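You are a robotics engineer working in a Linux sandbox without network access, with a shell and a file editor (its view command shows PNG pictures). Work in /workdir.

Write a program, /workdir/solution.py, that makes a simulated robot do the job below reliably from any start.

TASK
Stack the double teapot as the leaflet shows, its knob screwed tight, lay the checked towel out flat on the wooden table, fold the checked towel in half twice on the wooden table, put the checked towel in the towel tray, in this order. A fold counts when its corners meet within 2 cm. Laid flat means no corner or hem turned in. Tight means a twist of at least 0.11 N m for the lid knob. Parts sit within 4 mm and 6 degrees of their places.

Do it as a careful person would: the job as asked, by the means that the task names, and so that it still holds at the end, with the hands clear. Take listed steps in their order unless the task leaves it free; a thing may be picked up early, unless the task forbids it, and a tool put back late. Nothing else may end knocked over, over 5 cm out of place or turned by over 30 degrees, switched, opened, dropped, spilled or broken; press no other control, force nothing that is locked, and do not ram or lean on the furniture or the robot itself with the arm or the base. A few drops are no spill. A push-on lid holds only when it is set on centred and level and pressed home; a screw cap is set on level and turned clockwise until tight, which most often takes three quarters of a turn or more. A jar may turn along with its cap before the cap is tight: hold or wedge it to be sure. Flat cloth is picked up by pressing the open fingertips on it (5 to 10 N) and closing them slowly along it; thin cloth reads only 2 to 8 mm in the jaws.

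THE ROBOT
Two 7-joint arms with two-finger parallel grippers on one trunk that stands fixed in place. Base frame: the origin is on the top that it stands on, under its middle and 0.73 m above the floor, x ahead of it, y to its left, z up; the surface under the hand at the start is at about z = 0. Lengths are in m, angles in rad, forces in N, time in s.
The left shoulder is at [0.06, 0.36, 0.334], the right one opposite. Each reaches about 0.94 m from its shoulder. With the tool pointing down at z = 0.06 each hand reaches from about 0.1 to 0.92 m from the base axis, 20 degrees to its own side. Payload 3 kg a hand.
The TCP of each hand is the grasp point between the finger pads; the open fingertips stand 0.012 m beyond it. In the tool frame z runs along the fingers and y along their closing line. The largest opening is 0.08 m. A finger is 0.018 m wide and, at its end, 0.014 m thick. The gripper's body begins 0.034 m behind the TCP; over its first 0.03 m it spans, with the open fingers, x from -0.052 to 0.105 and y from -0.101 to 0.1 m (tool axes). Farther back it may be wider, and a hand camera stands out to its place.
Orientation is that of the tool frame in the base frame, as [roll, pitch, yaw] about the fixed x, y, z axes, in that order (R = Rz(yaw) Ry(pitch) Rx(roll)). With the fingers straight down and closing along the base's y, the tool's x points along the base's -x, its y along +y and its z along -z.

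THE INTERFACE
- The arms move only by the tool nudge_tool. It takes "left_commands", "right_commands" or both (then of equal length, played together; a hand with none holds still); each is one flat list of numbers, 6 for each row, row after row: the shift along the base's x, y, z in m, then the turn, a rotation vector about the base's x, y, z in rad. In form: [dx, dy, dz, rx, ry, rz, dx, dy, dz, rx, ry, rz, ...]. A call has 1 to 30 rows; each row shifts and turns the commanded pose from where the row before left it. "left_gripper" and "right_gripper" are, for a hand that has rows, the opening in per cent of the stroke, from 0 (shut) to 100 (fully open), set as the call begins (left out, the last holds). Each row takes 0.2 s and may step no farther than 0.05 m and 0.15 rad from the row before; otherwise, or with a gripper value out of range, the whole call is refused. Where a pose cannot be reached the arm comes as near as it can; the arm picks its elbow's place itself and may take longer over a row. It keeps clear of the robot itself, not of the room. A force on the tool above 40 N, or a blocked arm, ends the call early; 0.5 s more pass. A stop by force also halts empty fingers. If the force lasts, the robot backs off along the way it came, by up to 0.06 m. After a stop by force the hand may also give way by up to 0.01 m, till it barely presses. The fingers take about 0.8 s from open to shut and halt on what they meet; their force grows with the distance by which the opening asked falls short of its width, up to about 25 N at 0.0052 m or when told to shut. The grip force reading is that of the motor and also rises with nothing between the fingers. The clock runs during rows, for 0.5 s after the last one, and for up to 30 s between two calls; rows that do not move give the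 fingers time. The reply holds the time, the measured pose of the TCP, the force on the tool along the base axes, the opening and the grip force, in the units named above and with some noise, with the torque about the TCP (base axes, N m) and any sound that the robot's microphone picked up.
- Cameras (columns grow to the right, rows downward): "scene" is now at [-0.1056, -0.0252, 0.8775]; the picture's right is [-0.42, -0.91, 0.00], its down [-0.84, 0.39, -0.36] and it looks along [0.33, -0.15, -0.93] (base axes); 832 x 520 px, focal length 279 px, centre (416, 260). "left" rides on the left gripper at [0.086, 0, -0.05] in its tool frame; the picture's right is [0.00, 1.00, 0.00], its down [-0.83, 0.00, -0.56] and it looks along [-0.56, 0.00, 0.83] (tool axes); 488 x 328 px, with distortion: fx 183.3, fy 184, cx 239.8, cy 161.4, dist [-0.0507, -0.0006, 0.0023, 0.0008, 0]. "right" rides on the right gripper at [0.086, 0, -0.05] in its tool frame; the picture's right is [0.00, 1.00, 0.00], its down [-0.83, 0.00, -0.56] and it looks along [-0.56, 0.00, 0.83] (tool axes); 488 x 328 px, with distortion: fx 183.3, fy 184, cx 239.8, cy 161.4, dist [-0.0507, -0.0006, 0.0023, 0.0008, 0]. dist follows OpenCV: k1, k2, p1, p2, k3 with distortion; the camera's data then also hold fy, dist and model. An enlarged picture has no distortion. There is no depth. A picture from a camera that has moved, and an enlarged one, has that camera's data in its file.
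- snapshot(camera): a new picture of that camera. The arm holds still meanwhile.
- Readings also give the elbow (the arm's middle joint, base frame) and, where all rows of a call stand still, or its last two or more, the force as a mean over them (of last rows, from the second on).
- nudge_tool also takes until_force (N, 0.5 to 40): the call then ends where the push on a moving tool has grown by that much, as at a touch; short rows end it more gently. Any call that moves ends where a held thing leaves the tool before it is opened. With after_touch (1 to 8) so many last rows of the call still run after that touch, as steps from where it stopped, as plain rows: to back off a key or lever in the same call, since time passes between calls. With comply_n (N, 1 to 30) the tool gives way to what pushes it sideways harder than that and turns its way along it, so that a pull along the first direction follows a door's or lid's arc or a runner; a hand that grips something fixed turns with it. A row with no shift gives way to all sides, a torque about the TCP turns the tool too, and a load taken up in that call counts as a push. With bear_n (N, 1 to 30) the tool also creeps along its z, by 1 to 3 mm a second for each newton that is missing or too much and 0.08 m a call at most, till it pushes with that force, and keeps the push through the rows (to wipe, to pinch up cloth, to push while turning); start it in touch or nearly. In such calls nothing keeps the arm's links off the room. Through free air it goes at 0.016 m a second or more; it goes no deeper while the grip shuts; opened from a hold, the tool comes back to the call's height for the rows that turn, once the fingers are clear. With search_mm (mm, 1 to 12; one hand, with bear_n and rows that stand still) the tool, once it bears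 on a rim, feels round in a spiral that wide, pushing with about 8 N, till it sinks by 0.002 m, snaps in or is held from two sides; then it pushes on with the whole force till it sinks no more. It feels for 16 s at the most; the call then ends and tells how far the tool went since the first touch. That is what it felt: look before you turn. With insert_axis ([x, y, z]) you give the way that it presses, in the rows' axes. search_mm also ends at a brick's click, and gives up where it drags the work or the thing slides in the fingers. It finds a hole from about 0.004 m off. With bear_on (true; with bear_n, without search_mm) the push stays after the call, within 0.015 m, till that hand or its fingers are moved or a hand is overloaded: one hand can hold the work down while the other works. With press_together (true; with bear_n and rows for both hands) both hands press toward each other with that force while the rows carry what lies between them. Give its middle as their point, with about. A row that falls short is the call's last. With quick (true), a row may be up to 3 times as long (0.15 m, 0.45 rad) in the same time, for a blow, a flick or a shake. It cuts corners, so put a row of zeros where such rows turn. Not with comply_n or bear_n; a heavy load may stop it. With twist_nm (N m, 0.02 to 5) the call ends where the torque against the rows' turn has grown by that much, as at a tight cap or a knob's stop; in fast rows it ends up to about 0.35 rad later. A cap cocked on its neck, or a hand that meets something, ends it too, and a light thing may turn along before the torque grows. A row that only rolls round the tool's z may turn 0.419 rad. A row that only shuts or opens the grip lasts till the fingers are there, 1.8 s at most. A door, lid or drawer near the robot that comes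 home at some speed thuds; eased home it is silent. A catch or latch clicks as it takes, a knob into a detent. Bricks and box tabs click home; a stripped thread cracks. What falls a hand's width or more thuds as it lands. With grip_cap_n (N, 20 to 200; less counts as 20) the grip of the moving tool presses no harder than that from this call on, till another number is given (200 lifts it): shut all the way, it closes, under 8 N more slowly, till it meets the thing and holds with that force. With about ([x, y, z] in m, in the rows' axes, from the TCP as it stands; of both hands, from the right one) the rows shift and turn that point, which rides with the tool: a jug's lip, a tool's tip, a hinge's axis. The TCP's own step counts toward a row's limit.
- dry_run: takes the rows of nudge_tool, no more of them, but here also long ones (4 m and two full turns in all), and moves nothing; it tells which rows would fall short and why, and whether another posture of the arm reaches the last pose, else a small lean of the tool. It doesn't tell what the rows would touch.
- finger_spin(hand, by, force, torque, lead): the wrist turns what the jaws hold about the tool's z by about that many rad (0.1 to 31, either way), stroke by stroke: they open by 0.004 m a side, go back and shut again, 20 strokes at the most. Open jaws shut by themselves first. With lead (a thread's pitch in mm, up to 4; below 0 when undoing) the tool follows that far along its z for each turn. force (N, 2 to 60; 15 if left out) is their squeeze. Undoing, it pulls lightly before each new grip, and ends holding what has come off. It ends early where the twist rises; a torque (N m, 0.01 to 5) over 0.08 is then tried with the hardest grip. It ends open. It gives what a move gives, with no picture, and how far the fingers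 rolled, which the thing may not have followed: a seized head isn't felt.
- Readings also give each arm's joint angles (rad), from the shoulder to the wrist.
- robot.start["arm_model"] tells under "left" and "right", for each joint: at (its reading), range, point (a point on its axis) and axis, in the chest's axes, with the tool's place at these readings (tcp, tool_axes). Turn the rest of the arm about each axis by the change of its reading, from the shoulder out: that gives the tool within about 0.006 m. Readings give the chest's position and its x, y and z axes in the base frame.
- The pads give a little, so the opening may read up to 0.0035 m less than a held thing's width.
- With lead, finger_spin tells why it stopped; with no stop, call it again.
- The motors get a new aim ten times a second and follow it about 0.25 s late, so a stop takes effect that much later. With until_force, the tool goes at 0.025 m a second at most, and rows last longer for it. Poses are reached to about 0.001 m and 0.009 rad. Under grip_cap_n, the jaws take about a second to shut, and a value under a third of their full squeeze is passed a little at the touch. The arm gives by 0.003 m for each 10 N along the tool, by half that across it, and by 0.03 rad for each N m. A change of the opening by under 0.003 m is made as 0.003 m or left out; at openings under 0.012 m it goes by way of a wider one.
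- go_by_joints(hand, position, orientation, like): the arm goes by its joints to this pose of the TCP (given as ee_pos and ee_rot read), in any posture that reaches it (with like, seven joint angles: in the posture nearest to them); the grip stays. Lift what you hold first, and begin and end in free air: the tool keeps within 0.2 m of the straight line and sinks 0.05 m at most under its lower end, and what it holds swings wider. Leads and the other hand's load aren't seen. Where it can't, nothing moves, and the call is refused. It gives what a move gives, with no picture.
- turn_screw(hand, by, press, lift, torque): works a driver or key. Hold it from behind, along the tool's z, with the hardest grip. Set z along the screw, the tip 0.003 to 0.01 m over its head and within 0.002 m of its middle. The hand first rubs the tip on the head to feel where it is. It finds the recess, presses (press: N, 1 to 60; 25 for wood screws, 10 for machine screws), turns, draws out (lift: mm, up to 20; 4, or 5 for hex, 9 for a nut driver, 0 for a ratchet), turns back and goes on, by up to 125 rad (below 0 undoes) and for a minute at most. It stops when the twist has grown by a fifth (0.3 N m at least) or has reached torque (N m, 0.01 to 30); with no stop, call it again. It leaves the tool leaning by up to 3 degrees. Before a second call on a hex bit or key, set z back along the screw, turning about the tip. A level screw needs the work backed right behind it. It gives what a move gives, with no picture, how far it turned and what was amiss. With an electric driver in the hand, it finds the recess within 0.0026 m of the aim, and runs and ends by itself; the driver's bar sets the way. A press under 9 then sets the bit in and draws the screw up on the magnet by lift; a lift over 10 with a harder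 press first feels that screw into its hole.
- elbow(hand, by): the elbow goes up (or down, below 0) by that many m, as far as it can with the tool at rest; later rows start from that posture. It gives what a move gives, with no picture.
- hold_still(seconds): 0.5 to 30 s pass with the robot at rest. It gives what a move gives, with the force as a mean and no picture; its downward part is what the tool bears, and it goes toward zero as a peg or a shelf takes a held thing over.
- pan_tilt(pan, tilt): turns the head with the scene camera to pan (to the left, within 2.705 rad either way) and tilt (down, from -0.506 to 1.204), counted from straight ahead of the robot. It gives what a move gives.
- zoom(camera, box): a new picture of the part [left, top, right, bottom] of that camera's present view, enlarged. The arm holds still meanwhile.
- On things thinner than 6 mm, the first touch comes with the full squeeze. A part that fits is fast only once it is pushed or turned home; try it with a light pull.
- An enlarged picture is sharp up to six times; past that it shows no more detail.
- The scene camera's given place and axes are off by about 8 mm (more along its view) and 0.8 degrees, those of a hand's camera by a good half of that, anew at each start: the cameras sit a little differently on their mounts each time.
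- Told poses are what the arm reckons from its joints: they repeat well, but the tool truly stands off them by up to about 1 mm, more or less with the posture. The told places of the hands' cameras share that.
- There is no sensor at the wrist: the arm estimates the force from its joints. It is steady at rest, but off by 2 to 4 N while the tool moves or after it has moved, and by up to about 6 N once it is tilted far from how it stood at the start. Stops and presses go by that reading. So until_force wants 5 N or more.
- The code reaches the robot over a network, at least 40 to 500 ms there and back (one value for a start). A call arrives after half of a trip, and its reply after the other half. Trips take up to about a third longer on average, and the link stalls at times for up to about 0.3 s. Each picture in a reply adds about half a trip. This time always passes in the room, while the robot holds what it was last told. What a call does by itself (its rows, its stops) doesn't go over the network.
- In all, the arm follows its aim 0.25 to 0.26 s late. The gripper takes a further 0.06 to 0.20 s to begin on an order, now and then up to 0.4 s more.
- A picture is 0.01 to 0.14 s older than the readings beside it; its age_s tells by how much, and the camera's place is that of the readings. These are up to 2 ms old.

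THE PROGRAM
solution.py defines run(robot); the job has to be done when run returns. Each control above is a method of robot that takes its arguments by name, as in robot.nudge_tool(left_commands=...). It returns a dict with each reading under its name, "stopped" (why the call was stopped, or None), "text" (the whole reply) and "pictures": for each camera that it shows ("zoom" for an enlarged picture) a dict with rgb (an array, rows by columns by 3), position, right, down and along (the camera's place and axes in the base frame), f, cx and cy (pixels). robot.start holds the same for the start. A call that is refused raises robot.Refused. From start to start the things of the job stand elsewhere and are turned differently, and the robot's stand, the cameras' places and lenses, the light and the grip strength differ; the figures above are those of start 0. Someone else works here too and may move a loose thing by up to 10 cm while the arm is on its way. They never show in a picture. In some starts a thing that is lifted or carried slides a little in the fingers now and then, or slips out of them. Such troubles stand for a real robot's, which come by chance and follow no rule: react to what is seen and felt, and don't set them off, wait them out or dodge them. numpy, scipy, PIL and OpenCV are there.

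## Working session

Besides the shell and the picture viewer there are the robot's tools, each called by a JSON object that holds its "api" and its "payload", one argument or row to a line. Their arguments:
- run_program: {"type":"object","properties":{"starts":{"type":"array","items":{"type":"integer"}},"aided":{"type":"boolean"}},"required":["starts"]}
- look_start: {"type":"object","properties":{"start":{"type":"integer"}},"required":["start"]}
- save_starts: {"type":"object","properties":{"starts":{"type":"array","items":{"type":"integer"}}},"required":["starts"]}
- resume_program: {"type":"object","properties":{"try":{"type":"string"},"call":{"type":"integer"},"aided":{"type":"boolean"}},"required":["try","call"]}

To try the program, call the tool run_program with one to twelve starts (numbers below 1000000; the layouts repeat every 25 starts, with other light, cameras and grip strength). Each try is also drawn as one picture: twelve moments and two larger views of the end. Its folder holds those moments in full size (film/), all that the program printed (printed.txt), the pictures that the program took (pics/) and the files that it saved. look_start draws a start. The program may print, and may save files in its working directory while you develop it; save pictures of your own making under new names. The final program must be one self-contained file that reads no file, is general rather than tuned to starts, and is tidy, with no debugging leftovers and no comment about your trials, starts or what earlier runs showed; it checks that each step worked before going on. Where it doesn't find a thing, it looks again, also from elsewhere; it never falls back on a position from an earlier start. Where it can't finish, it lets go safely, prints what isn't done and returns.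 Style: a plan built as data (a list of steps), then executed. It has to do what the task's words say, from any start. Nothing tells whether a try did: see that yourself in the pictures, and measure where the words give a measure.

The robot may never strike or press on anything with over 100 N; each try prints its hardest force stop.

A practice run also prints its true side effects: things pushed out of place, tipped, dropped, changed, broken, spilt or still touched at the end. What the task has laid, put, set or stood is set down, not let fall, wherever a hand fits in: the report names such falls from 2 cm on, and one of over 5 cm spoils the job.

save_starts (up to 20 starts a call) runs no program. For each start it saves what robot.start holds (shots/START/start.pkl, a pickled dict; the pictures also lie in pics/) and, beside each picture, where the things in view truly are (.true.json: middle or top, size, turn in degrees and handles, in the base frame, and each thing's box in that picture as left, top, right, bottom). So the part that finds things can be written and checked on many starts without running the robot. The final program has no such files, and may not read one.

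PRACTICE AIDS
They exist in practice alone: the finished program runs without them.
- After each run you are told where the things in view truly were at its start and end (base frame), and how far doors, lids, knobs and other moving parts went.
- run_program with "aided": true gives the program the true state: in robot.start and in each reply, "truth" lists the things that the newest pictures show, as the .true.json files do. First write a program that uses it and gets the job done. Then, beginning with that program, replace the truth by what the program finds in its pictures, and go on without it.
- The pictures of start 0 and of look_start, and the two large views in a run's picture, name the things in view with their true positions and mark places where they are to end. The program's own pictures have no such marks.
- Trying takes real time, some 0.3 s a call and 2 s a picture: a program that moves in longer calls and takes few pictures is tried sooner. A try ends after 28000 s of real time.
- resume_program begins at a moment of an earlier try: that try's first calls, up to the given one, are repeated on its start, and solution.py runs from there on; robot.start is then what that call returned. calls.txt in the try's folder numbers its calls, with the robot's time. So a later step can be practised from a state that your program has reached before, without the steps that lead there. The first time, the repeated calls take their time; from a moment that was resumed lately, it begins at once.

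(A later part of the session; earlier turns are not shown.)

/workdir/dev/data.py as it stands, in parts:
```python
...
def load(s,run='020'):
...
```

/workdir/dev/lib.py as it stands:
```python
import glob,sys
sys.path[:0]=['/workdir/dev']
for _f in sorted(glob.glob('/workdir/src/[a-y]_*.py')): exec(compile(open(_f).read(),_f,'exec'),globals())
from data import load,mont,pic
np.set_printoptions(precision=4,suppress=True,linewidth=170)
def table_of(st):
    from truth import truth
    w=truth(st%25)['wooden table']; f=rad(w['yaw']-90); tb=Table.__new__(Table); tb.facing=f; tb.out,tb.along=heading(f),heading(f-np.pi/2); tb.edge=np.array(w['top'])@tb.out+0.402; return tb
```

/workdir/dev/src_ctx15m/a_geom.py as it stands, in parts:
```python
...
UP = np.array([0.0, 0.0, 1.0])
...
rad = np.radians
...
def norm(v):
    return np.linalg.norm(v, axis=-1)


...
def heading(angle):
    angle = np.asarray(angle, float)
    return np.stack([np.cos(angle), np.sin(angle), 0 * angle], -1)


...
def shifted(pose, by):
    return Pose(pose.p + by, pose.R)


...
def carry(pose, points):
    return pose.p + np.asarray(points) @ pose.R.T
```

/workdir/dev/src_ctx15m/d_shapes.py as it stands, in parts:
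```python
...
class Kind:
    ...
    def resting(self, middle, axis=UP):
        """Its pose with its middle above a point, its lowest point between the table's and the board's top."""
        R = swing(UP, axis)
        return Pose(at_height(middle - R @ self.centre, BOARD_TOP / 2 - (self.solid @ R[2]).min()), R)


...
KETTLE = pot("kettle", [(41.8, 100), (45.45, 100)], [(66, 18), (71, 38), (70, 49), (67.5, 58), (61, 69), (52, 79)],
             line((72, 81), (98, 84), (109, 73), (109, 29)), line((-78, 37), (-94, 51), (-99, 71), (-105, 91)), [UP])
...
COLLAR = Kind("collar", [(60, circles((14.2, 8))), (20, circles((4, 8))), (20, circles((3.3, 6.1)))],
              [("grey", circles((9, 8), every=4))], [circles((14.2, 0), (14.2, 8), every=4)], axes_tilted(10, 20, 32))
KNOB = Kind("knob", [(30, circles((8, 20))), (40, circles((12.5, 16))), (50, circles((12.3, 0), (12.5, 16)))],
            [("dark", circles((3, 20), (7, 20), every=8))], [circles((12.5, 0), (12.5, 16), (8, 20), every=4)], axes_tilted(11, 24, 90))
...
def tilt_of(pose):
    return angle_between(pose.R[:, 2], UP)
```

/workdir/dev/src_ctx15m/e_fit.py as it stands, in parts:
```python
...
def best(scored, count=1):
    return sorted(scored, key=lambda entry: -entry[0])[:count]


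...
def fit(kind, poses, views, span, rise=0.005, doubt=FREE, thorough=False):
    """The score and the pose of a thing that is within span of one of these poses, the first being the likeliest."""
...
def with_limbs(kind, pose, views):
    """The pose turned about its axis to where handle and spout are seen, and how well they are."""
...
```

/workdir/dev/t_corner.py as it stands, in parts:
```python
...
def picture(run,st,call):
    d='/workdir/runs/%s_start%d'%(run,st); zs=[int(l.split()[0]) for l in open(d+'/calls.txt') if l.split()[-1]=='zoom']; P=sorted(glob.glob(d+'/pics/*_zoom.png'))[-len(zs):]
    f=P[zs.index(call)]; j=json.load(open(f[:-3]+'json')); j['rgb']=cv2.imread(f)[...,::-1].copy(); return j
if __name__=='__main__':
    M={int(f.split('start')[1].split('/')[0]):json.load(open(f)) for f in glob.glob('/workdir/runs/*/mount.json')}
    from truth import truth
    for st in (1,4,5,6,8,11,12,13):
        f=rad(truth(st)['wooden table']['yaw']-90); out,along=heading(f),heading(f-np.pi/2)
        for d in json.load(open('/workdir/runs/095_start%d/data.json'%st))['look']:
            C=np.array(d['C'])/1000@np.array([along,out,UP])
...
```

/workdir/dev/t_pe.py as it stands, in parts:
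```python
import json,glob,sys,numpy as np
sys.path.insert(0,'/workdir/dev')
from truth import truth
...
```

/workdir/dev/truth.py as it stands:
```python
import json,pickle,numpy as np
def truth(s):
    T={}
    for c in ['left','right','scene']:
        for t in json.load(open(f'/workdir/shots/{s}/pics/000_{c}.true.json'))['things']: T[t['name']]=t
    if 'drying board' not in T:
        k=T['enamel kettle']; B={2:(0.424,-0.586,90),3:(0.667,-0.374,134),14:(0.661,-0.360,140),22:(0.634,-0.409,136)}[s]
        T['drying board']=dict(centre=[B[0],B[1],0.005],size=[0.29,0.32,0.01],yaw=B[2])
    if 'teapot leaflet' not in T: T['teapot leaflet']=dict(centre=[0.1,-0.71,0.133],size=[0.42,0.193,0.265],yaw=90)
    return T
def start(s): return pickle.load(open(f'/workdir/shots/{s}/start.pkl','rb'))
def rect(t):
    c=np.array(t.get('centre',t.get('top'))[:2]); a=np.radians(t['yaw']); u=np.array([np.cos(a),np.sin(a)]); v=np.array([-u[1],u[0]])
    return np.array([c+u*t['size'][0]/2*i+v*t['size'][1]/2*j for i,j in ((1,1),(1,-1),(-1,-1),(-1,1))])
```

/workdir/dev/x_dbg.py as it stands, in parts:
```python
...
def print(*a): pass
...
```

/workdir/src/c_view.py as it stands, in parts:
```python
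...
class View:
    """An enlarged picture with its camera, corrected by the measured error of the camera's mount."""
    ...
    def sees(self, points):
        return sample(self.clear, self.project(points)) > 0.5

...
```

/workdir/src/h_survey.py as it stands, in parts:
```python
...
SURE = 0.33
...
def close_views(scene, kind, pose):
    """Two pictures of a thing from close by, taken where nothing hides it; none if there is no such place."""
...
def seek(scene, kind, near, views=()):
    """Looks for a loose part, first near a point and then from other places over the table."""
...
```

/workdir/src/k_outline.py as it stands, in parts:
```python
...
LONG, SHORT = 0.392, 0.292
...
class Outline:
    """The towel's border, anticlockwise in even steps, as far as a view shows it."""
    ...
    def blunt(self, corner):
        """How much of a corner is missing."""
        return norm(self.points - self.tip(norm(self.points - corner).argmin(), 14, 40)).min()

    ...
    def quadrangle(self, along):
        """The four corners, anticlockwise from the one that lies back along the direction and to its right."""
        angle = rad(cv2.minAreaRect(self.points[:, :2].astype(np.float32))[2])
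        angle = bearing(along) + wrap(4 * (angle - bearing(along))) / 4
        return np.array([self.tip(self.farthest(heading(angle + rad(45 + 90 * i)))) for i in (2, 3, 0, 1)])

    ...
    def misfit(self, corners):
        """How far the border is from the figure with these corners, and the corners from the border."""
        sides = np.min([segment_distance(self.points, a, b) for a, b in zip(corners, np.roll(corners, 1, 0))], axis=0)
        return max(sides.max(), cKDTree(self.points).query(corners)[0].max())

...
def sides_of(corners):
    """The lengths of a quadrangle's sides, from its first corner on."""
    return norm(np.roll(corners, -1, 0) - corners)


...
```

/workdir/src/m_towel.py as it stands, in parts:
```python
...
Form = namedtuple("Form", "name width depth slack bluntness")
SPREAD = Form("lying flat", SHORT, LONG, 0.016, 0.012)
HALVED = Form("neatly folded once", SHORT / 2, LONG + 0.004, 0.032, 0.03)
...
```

```bash
cd /workdir; cat > dev/t_lies.py <<'E'
import sys; sys.path.insert(0,'/workdir/dev')
from t_corner import *
from truth import truth
import os
from multiprocessing import Pool
M={int(f.split('start')[1].split('/')[0]):json.load(open(f)) for f in sorted(glob.glob('/workdir/runs/*/mount.json'))}
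def looks(d):
    st=int(d.split('start')[1]); D=json.load(open(d+'/data.json'))
    calls=[l.split() for l in open(d+'/calls.txt') if l[0].isdigit()]
    z=[int(c[0]) for c in calls if c[-1]=='zoom']; pics=sorted(glob.glob(d+'/pics/*_zoom.png'))
    if len(z)!=len(pics): return
    w=truth(st%25)['wooden table']; f=rad(w['yaw']-90); out,along=heading(f),heading(f-np.pi/2)
    for r in D.get('look',[]):
        if r['c'] not in z: continue
        base=pics[z.index(r['c'])][:-4]; P=json.load(open(base+'.json')); P['rgb']=cv2.imread(base+'.png')[...,::-1].copy()
        m=M.get(st,M.get(st%25)); 
        if m is None: continue
        C=np.array(r['C'])/1000; mid=C.mean(0); 
        yield st,r,C,View(P,np.array(m[0]),np.array(m[1])),mid[0]*along+mid[1]*out,along,out,base
def one(d):
    res=[]
    for st,r,C,v,mid,along,out,base in looks(d):
        if cv2.contourArea(cv2.convexHull(C[:,:2].astype(np.float32)))<0.09: continue
        try: o=Outline(table_of(st),v,mid,0.33)
        except Trouble: continue
        if o.area<0.105: continue
        q=o.quadrangle(along); s=sides_of(q); wd=np.array([SHORT,LONG]*2); e=s/np.clip(np.median(s/wd),0.99,1.03)-wd
        qt=q@np.array([along,out,UP]).T; Ct=C[[norm(C-p).argmin() for p in qt]]; ts=sides_of(Ct)-wd
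        f=lambda x:str(np.round(1000*np.array(x)).astype(int).tolist()).replace(' ','')
        b=[o.blunt(c) for c in q]
        res.append((max(b),e.min(),'%s:%s c%d blunt%s err%s true%s z%s top%d mis%d area%d'%(d.split('/')[-1],base.split('/')[-1][:3],r['c'],f(b),f(e),f(ts),f(Ct[:,2]),1000*r['top'],1000*o.misfit(q),1e4*o.area)))
    return res
if __name__=='__main__':
    ds=[os.path.dirname(f) for a in sys.argv[1:] for f in sorted(glob.glob('/workdir/runs/%s_*/data.json'%a))]
    R=sum(Pool(4).map(one,ds),[]); print(len(R),np.percentile([r[0] for r in R],[50,75,90]))
    last=''
    for r in R:
        if (r[0]>0.009 or r[1]<-0.012) and r[2].split(':')[0]!=last: print(r[2]); last=r[2].split(':')[0]
E
nproc; time python dev/t_lies.py '1[5-7]?' 2>&1 | tail -40
```

```text
2
48 [0.0071 0.0131 0.0188]
151_start18:034 c26 blunt[2,5,4,11] err[-1,4,-5,1] true[-3,4,-4,-1] z[1,1,2,1] top8 mis14 area1136
152_start0:062 c48 blunt[3,5,12,6] err[-3,-2,4,2] true[-3,1,-3,5] z[1,1,1,1] top7 mis12 area1129
152_start15:037 c27 blunt[3,4,6,9] err[-2,3,-1,1] true[-2,4,-3,0] z[1,1,1,1] top6 mis14 area1132
152_start17:036 c28 blunt[1,3,6,9] err[-2,-24,7,3] true[-1,5,-20,6] z[1,1,1,1] top12 mis17 area1131
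171_start108:240 c204 blunt[1,5,13,6] err[1,-3,-1,8] true[-4,-1,-3,6] z[1,1,1,1] top10 mis16 area1140
171_start120:308 c268 blunt[3,4,5,9] err[-2,0,0,1] true[-3,2,1,3] z[1,1,1,1] top7 mis12 area1126
real	0m9.892s
user	0m16.445s
sys	0m0.783s
```

```bash
cd /workdir; sed -i 's/SPREAD = Form("lying flat", SHORT, LONG, 0.016, 0.012)/SPREAD = Form("lying flat", SHORT, LONG, 0.016, 0.016)/' src/m_towel.py; cat src/d_shapes.py src/e_fit.py; cut -c1-220 runs/171_start113/log.txt
```

```text
# ---------------------------------------------------------------- the things' shapes (sizes in mm)

AROUND = heading(np.arange(64) * np.pi / 32)
BOARD_TOP = 0.010


def circles(*profile, every=1):
    """Points on circles given as (radius, height)."""
    return np.vstack([(r * AROUND[::every] + h * UP) / 1000 for r, h in profile])


def line(*corners):
    """Points along a line through corners given as (x, height)."""
    return np.vstack([np.linspace([a[0], 0, a[1]], [b[0], 0, b[1]], 4) for a, b in zip(corners, corners[1:])]) / 1000


def tube(points, radius):
    return (points[:, None] + radius / 1000 * np.vstack([np.eye(3), -np.eye(3)])).reshape(-1, 3)


def ball(middle, radius):
    return middle + radius * unit(box([-1] * 3, [1] * 3).tolist() + np.vstack([np.eye(3), -np.eye(3)]).tolist())


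def axes_tilted(*tilts):
    """Upright, and all round at each of these tilts in degrees."""
    return [UP] + [np.cos(rad(tilt)) * UP + np.sin(rad(tilt)) * way for tilt in tilts for way in AROUND[::8 if tilt < 12 else 4 if tilt < 45 else 2]]


# edges: (number of probes, points of a convex piece), from the top down; colours: (class, points); hulls: convex
# pieces that make it up; axes: the ways it may lean; limbs: the colours that tell how it is turned.
class Kind:
    def __init__(self, name, edges, colours, hulls, axes, limbs=()):
        self.name, self.edges, self.colours, self.hulls, self.axes, self.limbs = name, edges, colours, hulls, axes, limbs
        self.solid = np.vstack(hulls)
        self.height = self.solid[:, 2].max()
        self.centre, self.radius = UP * self.height / 2, norm(hulls[0][:, :2]).max()

    def resting(self, middle, axis=UP):
        """Its pose with its middle above a point, its lowest point between the table's and the board's top."""
        R = swing(UP, axis)
        return Pose(at_height(middle - R @ self.centre, BOARD_TOP / 2 - (self.solid @ R[2]).min()), R)


def pot(name, rim, body, handle, spout, axes):
    edges = [(50, circles(rim[0])), (50, circles(rim[1])), (60, circles(*body))]
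    hulls = [circles((0.7 * body[0][0], 0), *body, *rim, every=2)] + np.split(tube(handle, 11), 3) + np.split(tube(spout, 11), 3)
    return Kind(name, edges, [("blue", circles(*body[3:], every=4)), ("cool", circles((0.6 * rim[0][0], rim[0][1]), every=8))],
                hulls, axes, [("grey", handle[2:9]), ("blue", spout[2:])])


KETTLE = pot("kettle", [(41.8, 100), (45.45, 100)], [(66, 18), (71, 38), (70, 49), (67.5, 58), (61, 69), (52, 79)],
             line((72, 81), (98, 84), (109, 73), (109, 29)), line((-78, 37), (-94, 51), (-99, 71), (-105, 91)), [UP])
TEAPOT = pot("teapot", [(27, 79), (30, 79)], [(47, 20), (53, 33), (52, 41), (49, 49), (43, 56), (36, 62)],
             line((54, 59), (74, 60), (82, 51), (82, 23)), line((-62, 35), (-70, 49), (-72, 60), (-75, 69)), axes_tilted(8, 16))
STRAINER = Kind("strainer",
                [(50, circles((29.5, 55))), (40, circles((27.2, 55))), (40, circles((22.75, 44))),
                 (40, circles((29.5, 46), (29.5, 55))), (40, circles((21, 0), (23, 44)))],
                [("grey", circles((12, 42), (0, 30), every=8))],
                [circles((21, 0), (22, 22), (29.5, 46), (29.5, 55), every=4)], axes_tilted(8, 16, 79))
LID = Kind("lid", [(24, circles((2.2, 21), (2.2, 39))), (70, circles((29.7, 15))), (50, circles((29.7, 7), (29.7, 15)))],
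           [("blue", circles((13, 20), (22, 17), every=8))],
           [circles((26, 0), (29.7, 15), (15, 20), every=4), circles((2, 21), (2, 30), (2, 39), every=16)], axes_tilted(8, 16, 24))
COLLAR = Kind("collar", [(60, circles((14.2, 8))), (20, circles((4, 8))), (20, circles((3.3, 6.1)))],
              [("grey", circles((9, 8), every=4))], [circles((14.2, 0), (14.2, 8), every=4)], axes_tilted(10, 20, 32))
KNOB = Kind("knob", [(30, circles((8, 20))), (40, circles((12.5, 16))), (50, circles((12.3, 0), (12.5, 16)))],
            [("dark", circles((3, 20), (7, 20), every=8))], [circles((12.5, 0), (12.5, 16), (8, 20), every=4)], axes_tilted(11, 24, 90))


def sheet(corner, first, second, step):
    """Points that cover a parallelogram."""
    a, b = (np.linspace(0, 1, int(norm(side) / step) + 2) for side in (np.array(first), np.array(second)))
    return (np.array(corner) + a[:, None, None] * first + b[:, None] * second).reshape(-1, 3)


BOARD_HALF = np.array([0.16, 0.145])
BOARD_EDGES = [(160, box([*-BOARD_HALF, BOARD_TOP], [*BOARD_HALF, BOARD_TOP])[::2])]
LEAFLET_FACE = np.array([-0.0965, 0, 0.265])
LEAFLET_SOLID = np.vstack([sheet([x, -0.21, 0], [0, 0.42, 0], LEAFLET_FACE * [way, 1, 1], 0.025) for x, way in ((0, 1), (-0.193, -1))])
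LEAFLET_COLOURS = [("light", np.vstack([np.linspace([0, -0.2, 0], [0, 0.2, 0], 11) + share * LEAFLET_FACE for share in (0.03, 0.3)])),
                   ("wood", np.vstack([np.linspace([0.01, -0.2, 0], [0.01, 0.2, 0], 11), box([-0.01, -0.225, 0], [0, 0.225, 0])]))]
TRAY_HALF, TRAY_TOP = np.array([0.1025, 0.135]), 0.03
TRAY_RIM = np.vstack([np.linspace(a, b, 25) for a, b in itertools.combinations(box([*-TRAY_HALF, TRAY_TOP], [*TRAY_HALF, TRAY_TOP])[::2], 2)
                      if (a == b).sum() == 2])


def tilt_of(pose):
    return angle_between(pose.R[:, 2], UP)


# ---------------------------------------------------------------- finding shapes in pictures

def contour(edges, pose, view, density=1.0):
    """The edges that a thing shows: evenly spread points in its own frame, and their normals in the picture."""
    found, hulls = [(np.zeros((0, 3)), np.zeros((0, 2)))], []
    eye = carry(inverse(pose), view.camera.p)
    for count, points in edges:
        flat = points[0, 2] == points[-1, 2]
        if flat and eye[2] < points[0, 2] + 0.2 * norm(eye[:2]):
            continue
        pixels = view.project(carry(pose, points))
        ring = cv2.convexHull(pixels.astype(np.float32), returnPoints=False).ravel()
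        ring = np.r_[ring, ring[0]]
        sides = np.diff(pixels[ring], axis=0)
        run, outward = np.r_[0, np.cumsum(norm(sides))], unit(sides[:, ::-1] * [1, -1])
        marks = (np.arange(int(count * density)) + 0.5) * run[-1] / int(count * density)
        spots = np.column_stack([np.interp(marks, run, c) for c in np.hstack([points, pixels])[ring].T])
        outside = [(spots[:, 3:] @ normals.T - offsets).max(1) for normals, offsets in hulls]
        shown = np.ones(len(marks), bool)
        if hulls and not flat:
            shown = np.min(outside, axis=0) > 1
        elif hulls and (points[0, ::2] < edges[0][1][0, ::2]).all():
            shown = outside[-1] < -1
        hulls.append((outward, (outward * pixels[ring[1:]]).sum(1)))
        found.append((spots[shown, :3], outward[np.clip(np.searchsorted(run, marks) - 1, 0, len(sides) - 1)][shown]))
    return tuple(np.vstack(column) for column in zip(*found))


def matches(edges, pose, view, reach):
    """The contour's points in view, their normals, and the edges found within reach (m) with their clarity."""
    points, normals = contour(edges, pose, view)
    seen = view.sees(carry(pose, points))
    pixels = view.project(carry(pose, points[seen]))
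    return (points[seen], normals[seen]) + view.match(pixels, normals[seen], max(1.5, reach * view.scale(pose.p)))


def misfit(pose, view, found):
    points, normals, edges, _ = found
    return ((view.project(carry(pose, points)) - edges) * normals).sum(1)


def robust_misfit(pose, view, found, size):
    errors = misfit(pose, view, found)
    return np.sign(errors) * size * np.sqrt(found[3] * np.log1p((errors / size) ** 2))


def quality(edges, pose, views):
    """The share of the contour that the pictures bear out."""
    marks = []
    for view in views:
        found = matches(edges, pose, view, 0.0005)
        marks.append(found[3] / (1 + (misfit(pose, view, found) / max(1.0, 0.0005 * view.scale(pose.p))) ** 4))
    return np.concatenate(marks).sum() / max(sum(map(len, marks)), 0.4 * sum(count for count, _ in edges))


def refine(edges, pose, views, doubt, reaches=(0.002, 0.001, 0.0006)):
    """The pose that fits the edges best; doubt tells how far it may shift and turn about its own axes."""
    pivot, x = edges[0][1].mean(0), np.zeros(6)

    def stirred(x):
        return shifted(about(pose, pivot, turn(x[3:])), x[:3])

    def errors(x, found, size):
        now = stirred(x)
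        return np.concatenate([robust_misfit(now, view, f, size) for view, f in zip(views, found)] + [x / doubt])

    for reach in reaches:
        found = [matches(edges, stirred(x), view, reach) for view in views]
        x = least_squares(errors, x, args=(found, 0.4 + 300 * reach), x_scale=[1, 1, 1, 30, 30, 30], method="lm", max_nfev=60).x
    return stirred(x)


def lattice(step, *spans):
    """Shifts in steps, up to the spans along x, y and z."""
    axes = [np.arange(-int(span / step + 0.5), int(span / step + 0.5) + 1) * step for span in spans]
    return np.stack(np.meshgrid(*axes), -1).reshape(-1, len(spans))


def scan(edges, pose, views, step, span, rise):
    """The score and the best of the poses shifted by up to span sideways and rise up or down."""
    shifts = lattice(step, span, span, rise)
    total, count = np.zeros(len(shifts)), np.zeros(len(shifts))
    for view in views:
        points, normals = contour(edges, pose, view, 0.4)
        spread = view.spread(int(np.clip(0.6 * step * view.scale(pose.p), 1, 12)))
        pixels = np.clip(view.project(carry(pose, points) + shifts[:, None]) + 0.5, 0, np.array(spread.shape[:0:-1]) - 1).astype(int)
        columns, rows = pixels[..., 0], pixels[..., 1]
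        seen = view.clear[rows, columns]
        total += (spread[np.round(bearing(normals) * DIRECTIONS / np.pi).astype(int) % DIRECTIONS, rows, columns] * seen).sum(1)
        count += seen.sum(1)
    scores = total / np.maximum(count, 0.16 * sum(n for n, _ in edges))
    return scores.max(), shifted(pose, shifts[scores.argmax()])


def colour_share(colours, views, place):
    """How much of the coloured points, put somewhere by place(points), shows its colour."""
    total, count = 0.0, 0.0
    for view in views:
        for name, points in colours:
            pixels = view.project(place(points))
            seen = sample(view.clear, pixels)
            total, count = total + (sample(view.colours[name], pixels) * seen).sum(-1), count + seen.sum(-1)
    return total / np.maximum(count, 0.6 * sum(len(points) for _, points in colours))


def best(scored, count=1):
    return sorted(scored, key=lambda entry: -entry[0])[:count]


FREE, LEVEL, FLAT = ((0.01, 0.01, rise, tip, tip, 1e-4) for rise, tip in ((0.004, 0.3), (0.004, 0.001), (0.00005, 0.001)))


def fit(kind, poses, views, span, rise=0.005, doubt=FREE, thorough=False):
    """The score and the pose of a thing that is within span of one of these poses, the first being the likeliest."""
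    def polished(pose):
        pose = refine(kind.edges, scan(kind.edges, pose, views, 0.0007, 0.002, min(rise, 0.0014))[1], views, doubt, (0.001, 0.0006))
        colour = colour_share(kind.colours, views, lambda points: carry(pose, points))
        return quality(kind.edges, pose, views) * min(1.0, 0.25 + colour), pose

    rough = [scan(kind.edges, pose, views, max(span / 5, 0.0007), span, rise) for pose in poses]
    results = [polished(refine(kind.edges, pose, views, doubt, (0.002, 0.001))) for _, pose in rough[:1] + best(rough[1:], 2)]
    if thorough:
        pose = best(results)[0][1]
        results += [polished(about(pose, kind.edges[0][1].mean(0), turn(rad(5) * way))) for way in AROUND[::16]]
    return best(results)[0]


def with_limbs(kind, pose, views):
    """The pose turned about its axis to where handle and spout are seen, and how well they are."""
    angles = rad(np.arange(360))
    turns = pose.R @ turn(angles[:, None] * UP)
    shares = colour_share(kind.limbs, views, lambda points: pose.p + np.einsum("aij,nj->ani", turns, points))
    peak = np.convolve(np.tile(shares, 3), np.ones(7), "same")[360:720].argmax()
    near = np.arange(peak - 14, peak + 15)
    weights = np.maximum(shares[near % 360] - 0.6 * shares[peak], 0) + 1e-9
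    return shares[peak], Pose(pose.p, pose.R @ turn(UP * rad(near @ weights / weights.sum())))


def candidates(kind, views, spots, count):
    """The spots at which the colours speak most for a thing."""
    inside, around = (colour_share(colours, views, lambda points: spots[:, None] + points + UP * BOARD_TOP / 2)
                      for colours in (kind.colours, [("wood", (1.3 * kind.radius + 0.005) * AROUND[::4] + kind.centre)]))
    scores, chosen = inside * (0.3 + around), []
    while len(chosen) < count and scores.max() > 0.25:
        close = norm(spots - spots[scores.argmax()]) < kind.radius
        weights = np.maximum(scores[close] - 0.8 * scores.max(), 0)
        chosen.append(weights @ spots[close] / weights.sum())
        scores[close] = 0
    return chosen


def detect(kind, views, spots):
    """Scores and poses of what may be the thing at or near the spots, the likeliest first."""
    found = []
    for spot in candidates(kind, views, spots, 5):
        near = [view for view in views if view.sees(spot + kind.centre)] or views
        found.append(fit(kind, [kind.resting(spot, axis) for axis in kind.axes], near[:2], 0.015, 0))
        if found[-1][0] > 0.55:
            break
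    return best(found, 3)


def find_board(views, kettle, facing):
    """The board that the kettle stands on, with its x axis near the direction facing."""
    tries = [scan(BOARD_EDGES, Pose(at_height(kettle.p, 0), turned(facing + rad(a))), views, 0.004, 0.12, 0) for a in range(-10, 11, 2)]
    return refine(BOARD_EDGES, best(tries)[0][1], views, (0.01, 0.01, 1e-5, 1e-4, 1e-4, 0.1), (0.005, 0.003))


def find_leaflet(views, near, facing):
    """Score and pose of the foot of the leaflet's front."""
    found, spots = [], at_height(near, 0) + sheet([-0.15, -0.15, 0], [0.3, 0, 0], [0, 0.3, 0], 0.008)
    for R in (turned(facing + rad(a)) for a in range(-27, 28, 3)):
        scores = colour_share(LEAFLET_COLOURS, views, lambda points: spots[:, None] + points @ R.T)
        found.append((scores.max(), Pose(spots[scores > scores.max() - 0.01].mean(0), R)))
    return best(found)[0]


24   survey knoberr(-172.3 -166.1 10.0) tilt 111/0 collarerr(172.0 159.0 11.7) tilt 40/0
47 TROUBLE move parts that would  | no way to take the knob c16-24
61 TROUBLE move parts that would  | no way to take the knob c28-32
75 TROUBLE move parts that would  | no way to take the knob c36-40
88 TROUBLE move parts that would  | no way to take the knob c44-48
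```

```bash
cd /workdir; cat src/c_view.py; ls runs/171_start113/pics/*.png | xargs -n1 basename | tr '\n' ' '; ls dev
```

```text
# ---------------------------------------------------------------- cameras

HAND_CAMERA = Pose(np.array([0.086, 0.0, -0.05]), np.array([[0, -0.8275, -0.5615], [1, 0, 0], [0, -0.5615, 0.8275]]))
DIRECTIONS = 8


def hand_pixels(tool, points):
    """Where points fall in the plain picture of a hand camera."""
    local = carry(inverse(compose(tool, HAND_CAMERA)), points)
    xy = local[:, :2] / np.maximum(local[:, 2:], 1e-3)
    return 183.6 * xy * (1 - 0.05 * np.minimum((xy ** 2).sum(1, keepdims=True), 3)) + [240, 162]


def sample(image, pixels, outside=0.0):
    """Interpolated values of an image at an array of pixel positions."""
    flat = pixels.reshape(-1, 2)
    padded = np.zeros(((len(flat) // 512 + 1) * 512, 2), np.float32)
    padded[:len(flat)] = np.clip(flat, -9, 9999)
    values = cv2.remap(image, padded.reshape(-1, 512, 2), None, cv2.INTER_LINEAR, borderValue=(outside,) * 4)
    return values.reshape((-1,) + image.shape[2:])[:len(flat)].reshape(pixels.shape[:-1] + image.shape[2:])


def disc(radius):
    return cv2.getStructuringElement(cv2.MORPH_ELLIPSE, (2 * int(radius) + 1,) * 2)


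def hues(rgb):
    """Red and blue against green, as logarithms."""
    log = np.log(cv2.GaussianBlur(np.asarray(rgb, np.float32), (0, 0), 0.7) + 2)
    return log[..., ::2] - log[..., 1:2]


def wood_hue(rgb):
    """The hue of the table in this light: the commonest warm one."""
    values = hues(rgb).reshape(-1, 2)
    wood = np.array([0.24, -0.4])
    for reach in (0.25, 0.15, 0.08, 0.08):
        wood = np.median(np.vstack([values[norm(values - wood) < reach], wood]), axis=0)
    return wood


def colour_classes(rgb, wood):
    red, blue = np.moveaxis(hues(rgb) - wood, -1, 0)
    cool = blue > 0.16 - 0.15 * np.clip(red, -0.4, 0)
    grey = cool & (red > -0.42) & (red < 0.05)
    wooden = ~cool & (blue > -0.5) & (red > -0.2) & (red < 0.4)
    level = rgb.mean(2) / np.median(rgb.mean(2)[wooden] if wooden.any() else rgb)
    reddish = (red > 0.2) & (blue > 0.15)
    white = np.median(blue[reddish]) if reddish.sum() > 30 else 0.37
    pale = (blue > 0.6 * white) & (red > -0.5 * white - 0.15) & (level > 0.2)
    cloth = pale & (blue < white + 0.1 + 0.2 * np.maximum(red, 0)) & (red > -0.5 * white - 0.09)
    cloth |= (red > 0.2) & (blue > 0.22 * white) & (blue < white + 0.3) & (level > 0.15)
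    classes = dict(wood=wooden, cool=cool, grey=grey, dark=grey & (level < 0.85), light=grey & (level > 0.6), blue=cool & (red < -0.42),
                   yellow=(blue <= -0.5) & (red < 0.18), pale=pale, cloth=cloth,
                   check=cloth & (blue > 0.8 * white) & (red > 0.13 - 0.5 * white))
    classes["lit"] = classes["check"] | cloth & ((level > 0.95) & (blue > 0.8 * white) | (red > 0.2))
    classes["whiteness"] = np.where(red > 0.2, 1, blue / white)
    return {name: mask.astype(np.float32) for name, mask in classes.items()}


class View:
    """An enlarged picture with its camera, corrected by the measured error of the camera's mount."""

    def __init__(self, picture, mount, wood):
        self.told = Pose(np.array(picture["position"]), Rotation.from_matrix(
            np.column_stack([picture[key] for key in ("right", "down", "along")])).as_matrix())
        self.f, self.centre = picture["f"], np.array([picture["cx"], picture["cy"]]) - 0.5
        self.rgb = cv2.GaussianBlur(np.asarray(picture["rgb"], np.float32), (0, 0), 0.9)
        self.clear = np.zeros(self.rgb.shape[:2], np.float32)
        self.clear[3:-3, 3:-3] = 1
        level = cv2.GaussianBlur(self.rgb.mean(2), (0, 0), 3)[..., None] + 0.2 * np.median(self.rgb) + 3
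        self.slopes = [cv2.Sobel(self.rgb, -1, *order, scale=0.125) / level for order in ((1, 0), (0, 1))]
        self.colours, self.spreads = colour_classes(self.rgb, wood), {}
        self.remount(mount)

    def remount(self, mount):
        self.camera = compose(self.told, Pose(mount[:3], turn(mount[3:])))
        return self

    def project(self, points):
        local = (points - self.camera.p) @ self.camera.R
        return self.f * local[..., :2] / np.maximum(local[..., 2:], 1e-3) + self.centre

    def scale(self, point):
        """Pixels to the metre at a point."""
        return self.f / max((point - self.camera.p) @ self.camera.R[:, 2], 1e-3)

    def on_plane(self, pixels, z):
        rays = np.concatenate([(pixels - self.centre) / self.f, np.ones(pixels.shape[:-1] + (1,))], -1) @ self.camera.R.T
        return self.camera.p + rays * (z - self.camera.p[2]) / np.minimum(rays[..., 2:], -1e-3)

    def sees(self, points):
        return sample(self.clear, self.project(points)) > 0.5

    def hide(self, points, margin=2):
        """Leaves out the part of the picture that a convex body covers."""
        hull = cv2.convexHull(np.clip(self.project(points), -9999, 9999).round().astype(np.int32))
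        cv2.fillConvexPoly(self.clear, hull, 0)
        cv2.polylines(self.clear, [hull], True, 0, 2 * margin)

    def paint(self, colour, points):
        """At which of the points a colour shows."""
        return sample(self.colours[colour] * self.clear, self.project(points)) > 0.5

    def edge(self, dx, dy, normals):
        """From 0 to 1: how clearly slopes make an edge across the normals."""
        across = ((dx * normals[..., :1] + dy * normals[..., 1:]) ** 2).mean(-1)
        total = (dx ** 2 + dy ** 2).mean(-1) + 1e-9
        return (across / total) ** 4 * across / (across + 0.035 ** 2), np.sqrt(across)

    def spread(self, reach):
        """For each direction, the clearest edge within reach of each pixel."""
        if reach not in self.spreads:
            normals = heading(np.arange(DIRECTIONS) * np.pi / DIRECTIONS)[:, :2].astype(np.float32)
            self.spreads[reach] = np.array([cv2.dilate(self.edge(*self.slopes, n)[0], disc(reach)) for n in normals])
        return self.spreads[reach]

    def match(self, pixels, normals, reach):
        """For points of a contour: the edge that each belongs to, and how clear that is."""
        steps = np.linspace(-reach - 1, reach + 1, 2 * int(reach + 1) * 2 + 1)
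        probes = pixels[:, None] + steps[:, None] * normals[:, None]
        clarity, height = self.edge(*(sample(s, probes) for s in self.slopes), normals[:, None])
        before, here, after = height[:, :-2], height[:, 1:-1], height[:, 2:]
        merit = clarity[:, 1:-1] * np.sqrt(here) * ((here >= before) & (here > after)) / (1 + 2 * (steps[1:-1] / reach) ** 2)
        best = np.arange(len(pixels)), merit.argmax(1)
        fine = 0.5 * (before - after)[best] / np.minimum((before + after - 2 * here)[best], -1e-9)
        offset = steps[1:-1][best[1]] + np.clip(fine, -0.5, 0.5) * (steps[1] - steps[0])
        return pixels + offset[:, None] * normals, clarity[:, 1:-1][best] * (merit[best] > 0)


def hand_boxes(gap):
    """The hand as boxes (low and high corners) in the tool's frame; the fingers come first."""
    fingers = [((-wide, gap / 2, back), (wide, gap / 2 + thick, front))
               for wide, thick, back, front in ((0.009, 0.016, -0.01, 0.012), (0.011, 0.027, -0.034, -0.01))]
    fingers += [((low[0], -high[1], low[2]), (high[0], -low[1], high[2])) for low, high in fingers]
    return np.array(fingers + [((-0.027, -0.101, -0.11), (0.027, 0.101, -0.034)), ((-0.052, -0.02, -0.11), (0, 0.02, -0.034)),
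                               ((0, -0.025, -0.11), (0.112, 0.025, -0.034)), ((-0.046, -0.046, -0.2), (0.046, 0.046, -0.11))])


def box(low, high):
    return np.array(list(itertools.product(*zip(low, high))))


def look(arm, points=None):
    """An enlarged picture of the points, or of all in sight, by the arm's camera."""
    pixels = np.array([[0, 0], [488, 328]]) if points is None else np.clip(hand_pixels(arm.pose, points), 0, [488, 328])
    middle, size = (pixels.min(0) + pixels.max(0)) / 2, np.ptp(pixels, axis=0)
    half = np.array([244, 164]) * np.clip(max(size / [488, 328]), 1 / 6, 1)
    middle = np.clip(middle, half, [488, 328] - half)
    frame = [int(round(v)) for v in np.r_[middle - half, middle + half]]
    picture = arm.rig.call("zoom", camera=arm.name, box=frame)["pictures"]["zoom"]
    if arm.wood is None:
        arm.wood = wood_hue(picture["rgb"])
    view = View(picture, arm.mount, arm.wood)
    for low, high in hand_boxes(arm.gap)[:4]:
        view.hide(carry(arm.pose, box(low, high)), 4)
    return view


000_left.png 000_right.png 000_scene.png 002_zoom.png 005_zoom.png 006_zoom.png 007_zoom.png 008_zoom.png 009_zoom.png 011_zoom.png 014_zoom.png 017_zoom.png 019_zoom.png 022_zoom.png 024_zoom.png 027_zoom.png 029_zoom.png 037_zoom.png 039_zoom.png 047_zoom.png 049_zoom.png 057_zoom.png 059_zoom.png at
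base.py
crop
data.py
dj
draw.py
f2
f3
first.pkl
gen.py
inst.pkl
jj
last
lib.py
maps.py
mock.py
mont.py
mounts.pkl
mp
ol
pe
pj
points.txt
rect.py
rep
rq
src_ctx14
src_ctx15m
sub.py
t1.py
t_cal.py
t_close.py
t_col.py
t_col2.py
t_corner.py
t_edge.py
t_f1.py
t_flat.py
t_glob.py
t_hem.py
t_hems.py
t_hue.py
t_lay.py
t_lay2.py
t_leaf.py
t_lies.py
t_mount.py
t_pe.py
t_prof.py
t_prof2.py
t_side.py
t_spike.py
t_still.py
t_table.py
t_tw.py
t_views.py
truth.py
vis.py
x_d.py
x_dbg.py
x_e.py
x_f.py
x_gather.py
x_p.py
x_r.py
x_reach.py
x_s.py
x_sc.py
x_screw.py
x_stack.py
x_state.py
x_t.py
x_tq.py
x_tr.py
x_tw.py
x_w.py
x_whole.py
x_z.py
```

```bash
cd /workdir; python - <<'E'
import cv2,numpy as np
ims=[cv2.resize(cv2.imread('runs/171_start113/pics/%03d_zoom.png'%n),(488,328)) for n in (5,22,24,27)]
cv2.imwrite('pics/m0.png',np.vstack([np.hstack(ims[:2]),np.hstack(ims[2:])]))
E
cat dev/mock.py | head -60 | cut -c1-220; cat dev/rep | cut -c1-200
```

```text
"""Planner test without vision or physics: python dev/mock.py [layouts]"""
import sys; sys.path.insert(0,'/workdir/dev')
import lib; from lib import *
from truth import truth,start
G=lib.__dict__; exec(open('/workdir/src/z_plan.py').read(),G)
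N={KETTLE:'enamel kettle',TEAPOT:'enamel teapot',STRAINER:'tea strainer',LID:'teapot lid',KNOB:'lid knob',COLLAR:'knob collar'}
class Bot:
    class Refused(Exception): pass
    def __init__(s,st): s.start={k:v for k,v in st.items() if k!='pictures'}; s.st=dict(s.start); s.rows=0; s.out=0
    def nudge_tool(s,**a):
        for h in('left','right'):
            if h+'_commands' not in a: continue
            p=np.array(s.st[h+'_ee_pos']); R=Rotation.from_euler('xyz',s.st[h+'_ee_rot']).as_matrix(); arm=getattr(s.scene,h)
            for r in np.reshape(a[h+'_commands'],(-1,6)):
                assert norm(r[:3])<=0.05 and (norm(r[3:])<=0.15 or norm(r[3:5])<1e-9 and abs(r[5])<=0.419),r
                p=p+r[:3]; R=turn(r[3:])@R; s.rows+=1; s.out=max(s.out,arm.joints(Pose(p,R))[2]-0.712)
            s.st[h+'_ee_pos']=p; s.st[h+'_ee_rot']=Rotation.from_matrix(R).as_euler('xyz')
            if h+'_gripper' in a:
                g=a[h+'_gripper']*0.0008
                if g==0:
                    k=min(s.scene.things,key=lambda k:norm(carry(s.scene.things[k],UP*(HANDLING[k].touch if k in HANDLING else 9))-p)); g=HANDLING[k].width
                s.st[h+'_finger_gap']=g
        return dict(s.st,stopped=None,text='')
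def build(n,rng,jitter=0):
    T=truth(n); b=Bot(start(n)); sc=b.scene=Scene(b); sy=rad(T['wooden table']['yaw']-90)
    tb=Table.__new__(Table); tb.facing=sy; tb.out,tb.along=heading(sy),heading(sy-np.pi/2); c=np.array(T['wooden table']['top']); tb.edge=c@tb.out+0.395
    tb.top=(abs((GRID-c)@tb.out)<0.395)&(abs((GRID-c)@tb.along)<0.69); sc.table=tb
    sc.board=Pose(at_height(T['drying board']['centre'],0),turned(rad(T['drying board']['yaw']-90)))
    t=T['teapot leaflet']; R=turned(rad(t['yaw']-90)); sc.leaflet=Pose(at_height(t['centre'],0)+R@[0.0965,0,0],R)
    t=T['towel tray']; sc.tray=Pose(at_height(t.get('top',t.get('centre')),0),turned(rad(t['yaw'])))
    for k,m in N.items():
        t=T[m]; c=np.array(t['centre']); l=carry(inverse(sc.board),c); e=abs(l[:2])-BOARD_HALF
        d=np.r_[np.maximum(e,0)*np.sign(l[:2]),0] if (e>0).all() else np.eye(3)[e.argmax()]*np.sign(l[e.argmax()]); d=sc.board.R@unit(d)
        if t['tilt']>60: d=heading(rng.uniform(0,7))
        R=swing(UP,np.cos(rad(t['tilt']))*UP+np.sin(rad(t['tilt']))*d)@turned(rad(t['yaw'])); p=c-R@k.centre; p[2]=t['foot_top_z'][0]-(k.solid@R[2]).min()
        sc.things[k]=Pose(p,R)
    pts=sc.obstacles(); tb.bare=tb.top&(cKDTree(pts[:,:2]).query(GRID[...,:2])[0]>0.015)&(norm(GRID-T['checked towel']['centre'])>0.17)
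    return b,sc
def m_inspect(scene,kind,pose): close_views(scene,kind,pose); scene.things[kind]=pose; return True
G.update(look=lambda *a:None,inspect=m_inspect,fit=lambda k,p,*a,**kw:(1,p[0]),seen_in_hand=lambda *a:None,quality=lambda *a:1,feel_way=lambda arm,g,*a,**k:arm.go(g) or True)
_pick=G['pick']; notes=[]
def m_pick(sc,k,tool):
    notes.append('%s%.0f/%.0f'%(k.name[:2],np.degrees(angle_between(-tool.R[:,2],sc.things[k].R[:,2])),np.degrees(angle_between(tool.R[:,2],-UP)))); _pick(sc,k,tool)
G['pick']=m_pick
if __name__=='__main__':
    import time
    for i,n in enumerate([int(a) for a in sys.argv[1:]] or range(25)):
        b,sc=build(n,np.random.default_rng(i)); notes.clear(); t0=time.time()
        sc.rig.follow({sc.right:[overhead(sc,sc.things[KETTLE].p,0.25)]}); b.out=0
        try:
            for step in G['PLAN'][1:7]: step.action(sc,*step.arguments)
        except Trouble as t: notes.append('TROUBLE '+str(t))
        print(n,*notes,'rows',b.rows,'out %.3f'%b.out,'%.0fs'%(time.time()-t0))
#!/usr/bin/env python
# rep RUN starts labels: corners relative to the right TCP at recorded stages
import sys,json,glob,numpy as np
for st in sys.argv[2].split(','):
    D=json.load(open('/workdir/runs/%s_start%s/data.json'%(sys.argv[1],st))); L=sorted([(e['c'],i,k,e) for k,v in D.items() for i,e in enumerate(v)],key=lambda x:x[:2]); c0=int(sys.argv[4]) if len(sys
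    for c,_,k,e in L:
        if k not in sys.argv[3].split(',') or c<c0: continue
        C=np.array(e['C']); r=np.array(e['r']); f=lambda x:str(np.round(x).astype(int).tolist()).replace(' ',''); o=C[2]*[1,1,0] if k in('look','free') else r
        print(st,'c%d'%c,k,int(max(np.linalg.norm(a-b) for a in C for b in C)),f(C-o),f(o),'g%.1f'%(1000*e['g'][1]),*[f(e[x]) for x in('corner','beyond') if x in e])
```

View /workdir/pics/m0.png

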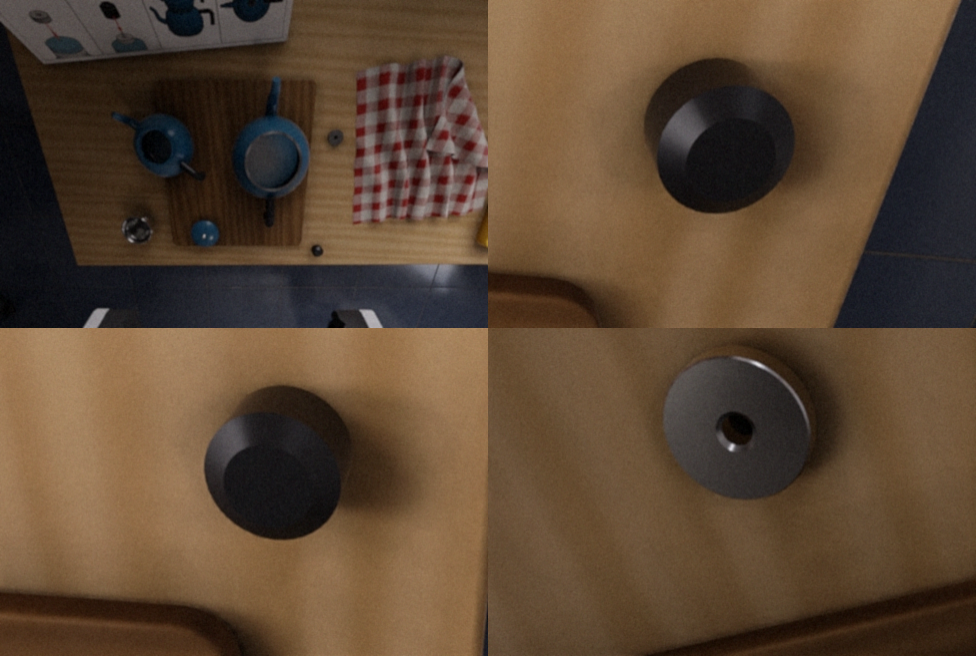

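```bash
cd /workdir; cat > dev/t_kind.py <<'E'
import sys; sys.path.insert(0,'/workdir/dev')
from t_corner import *
d='/workdir/runs/171_start113'; m=json.load(open(d+'/mount.json'))
def V(n):
    P=json.load(open(d+'/pics/%03d_zoom.json'%n)); P['rgb']=cv2.imread(d+'/pics/%03d_zoom.png'%n)[...,::-1].copy(); return View(P,np.array(m[0]),np.array(m[1]))
for ns,mid in (((22,24),[0.58,-0.052,0.01]),((27,29),[0.405,-0.215,0.004])):
    vs=[V(n) for n in ns]
    for k in (KNOB,COLLAR):
        s,p=fit(k,[k.resting(np.array(mid),a) for a in k.axes],vs,0.012,thorough=True); print(ns,k.name,round(s,2),np.round(p.p,3),round(np.degrees(tilt_of(p))))
    tiles=[V(n) for n in (6,7,8,9)]
    for k in (KNOB,COLLAR):
        spot=np.array(mid); near=[v for v in tiles if v.sees(spot)]
        s,p=fit(k,[k.resting(spot,a) for a in k.axes],near[:2],0.015,0); print('  tiles',len(near),k.name,round(s,2),np.round(p.p,3),round(np.degrees(tilt_of(p))))
E
python dev/t_kind.py; grep -h "survey" runs/1[0-7]*/log.txt | cut -c1-150 | tail -20
```

```text
(22, 24) knob 0.68 [ 0.58  -0.052  0.   ] 0
(22, 24) collar 0.42 [ 0.582 -0.054  0.004] 30
  tiles 1 knob 0.65 [ 0.578 -0.063  0.014] 96
  tiles 1 collar 0.57 [ 0.582 -0.055  0.013] 39
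(27, 29) knob 0.31 [ 0.411 -0.204  0.013] 94
(27, 29) collar 0.72 [ 0.405 -0.215 -0.   ] 4
  tiles 1 knob 0.58 [ 0.414 -0.225  0.023] 110
  tiles 1 collar 0.53 [ 0.407 -0.217  0.011] 19
22   survey collarerr(-2.5 -5.0 12.1) tilt 4/6
24   survey knoberr(-172.3 -166.1 10.0) tilt 111/0 collarerr(172.0 159.0 11.7) tilt 40/0
```

```bash
cd /workdir; python - <<'E'
import sys; sys.path.insert(0,'/workdir/dev'); from sub import sub
sub('h_survey','''def inspect(scene, kind, pose):
    """Measures a thing that should be near the pose; tells whether it is there."""
    views = close_views(scene, kind, pose)
    middle = carry(pose, kind.centre)
    guesses = [kind.resting(middle, axis) for axis in kind.axes]
    if middle[2] > 0.09:
        guesses = [shifted(guess, middle - carry(guess, kind.centre)) for guess in guesses]
    score, pose = fit(kind, guesses, views, 0.012, thorough=True) if views else (0.0, pose)
    if score > SURE:
        scene.things[kind] = with_limbs(kind, pose, views)[1] if kind.limbs else pose
    else:
        scene.things.pop(kind, None)
    return score > SURE
''','''def measure(kind, middle, views):
    """The score and the pose of a thing whose middle is near a point."""
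    guesses = [kind.resting(middle, axis) for axis in kind.axes]
    if middle[2] > 0.09:
        guesses = [shifted(guess, middle - carry(guess, kind.centre)) for guess in guesses]
    return fit(kind, guesses, views, 0.012, thorough=True)


def inspect(scene, kind, pose):
    """Measures a thing that should be near the pose; tells whether it is there. If its lookalike is, the two swap places."""
    views, middle = close_views(scene, kind, pose), carry(pose, kind.centre)
    scene.things.pop(kind, None)
    kinds = LOOKALIKES if kind in LOOKALIKES and middle[2] < 0.09 and COLLAR not in scene.stacked else [kind]
    score, pose, found = best([measure(other, middle, views) + (other,) for other in kinds])[0] if views else (0.0, pose, kind)
    if score > SURE:
        if found in scene.things:
            scene.things[kind] = scene.things[found]
        scene.things[found] = with_limbs(found, pose, views)[1] if found.limbs else pose
    return score > SURE and found is kind
''')
sub('h_survey','''    last = scene.things.get(kind)
    if last is None or not inspect(scene, kind, last):
        seek(scene, kind, (last or scene.things[KETTLE]).p)
    return scene.things[kind]
''','''    last = scene.things.get(kind, scene.things[KETTLE])
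    if not any(kind in scene.things and inspect(scene, kind, scene.things[kind]) for _ in LOOKALIKES):
        seek(scene, kind, last.p)
    return scene.things[kind]
''')
sub('h_survey','SURE = 0.33\n','LOOKALIKES = [KNOB, COLLAR]\nSURE = 0.33\n')
E
cut -c1-200 runs/171_start124/log.txt; ls runs/171_start124/pics/*.png | xargs -n1 basename | sed 's/_zoom.png//' | tr '\n' ' '; grep -n "" runs/171_start124/printed.txt | tail -3 | cut -c1-200
```

```text
96    call 53 in row 9 (right hand): the held thing left the tool; the commanded pose  ['heardd'] [0.3649, -0.707, 0.2702]
96 TROUBLE put the strainer in th | stopped in row 9 (right hand): the held thing left the tool; the commanded pose is now the c42-53
214 TROUBLE put the strainer in th | the strainer is nowhere to be seen c57-119
327 TROUBLE put the strainer in th | the strainer is nowhere to be seen c123-177
436 TROUBLE put the strainer in th | the strainer is nowhere to be seen c181-235
547 TROUBLE put the strainer in th | the strainer is nowhere to be seen c237-295
000_left.png 000_right.png 000_scene.png 003 005 006 007 008 009 012 015 017 020 023 025 028 030 033 040 050 052 055 057 060 074 077 079 082 084 087 089 092 094 096 099 101 103 106 108 110 113 115 117 120 122 124 127 129 131 133 136 138 140 142 145 151 154 156 158 160 163 165 167 169 171 174 176 179 181 183 185 187 190 192 194 196 198 201 203 205 207 209 216 218 220 222 225 227 229 231 233 235 238 240 242 244 246 249 251 253 255 257 259 262 264 266 268 270 272 277 279 281 283 285 287 290 292 294 296 298 300 302 304 307 309 311 313 315 317 319 322 324 326 328 330 332 334 336 
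```

```bash
cd /workdir; python - <<'E'
import cv2,numpy as np
ims=[cv2.resize(cv2.imread('runs/171_start124/pics/%03d_zoom.png'%n),(366,246)) for n in (74,77,79,82,84,87,89,92,94,96,99,101)]
cv2.imwrite('pics/m0.png',np.vstack([np.hstack(ims[i:i+3]) for i in (0,3,6,9)]))
E
```

```text
(no output)
```

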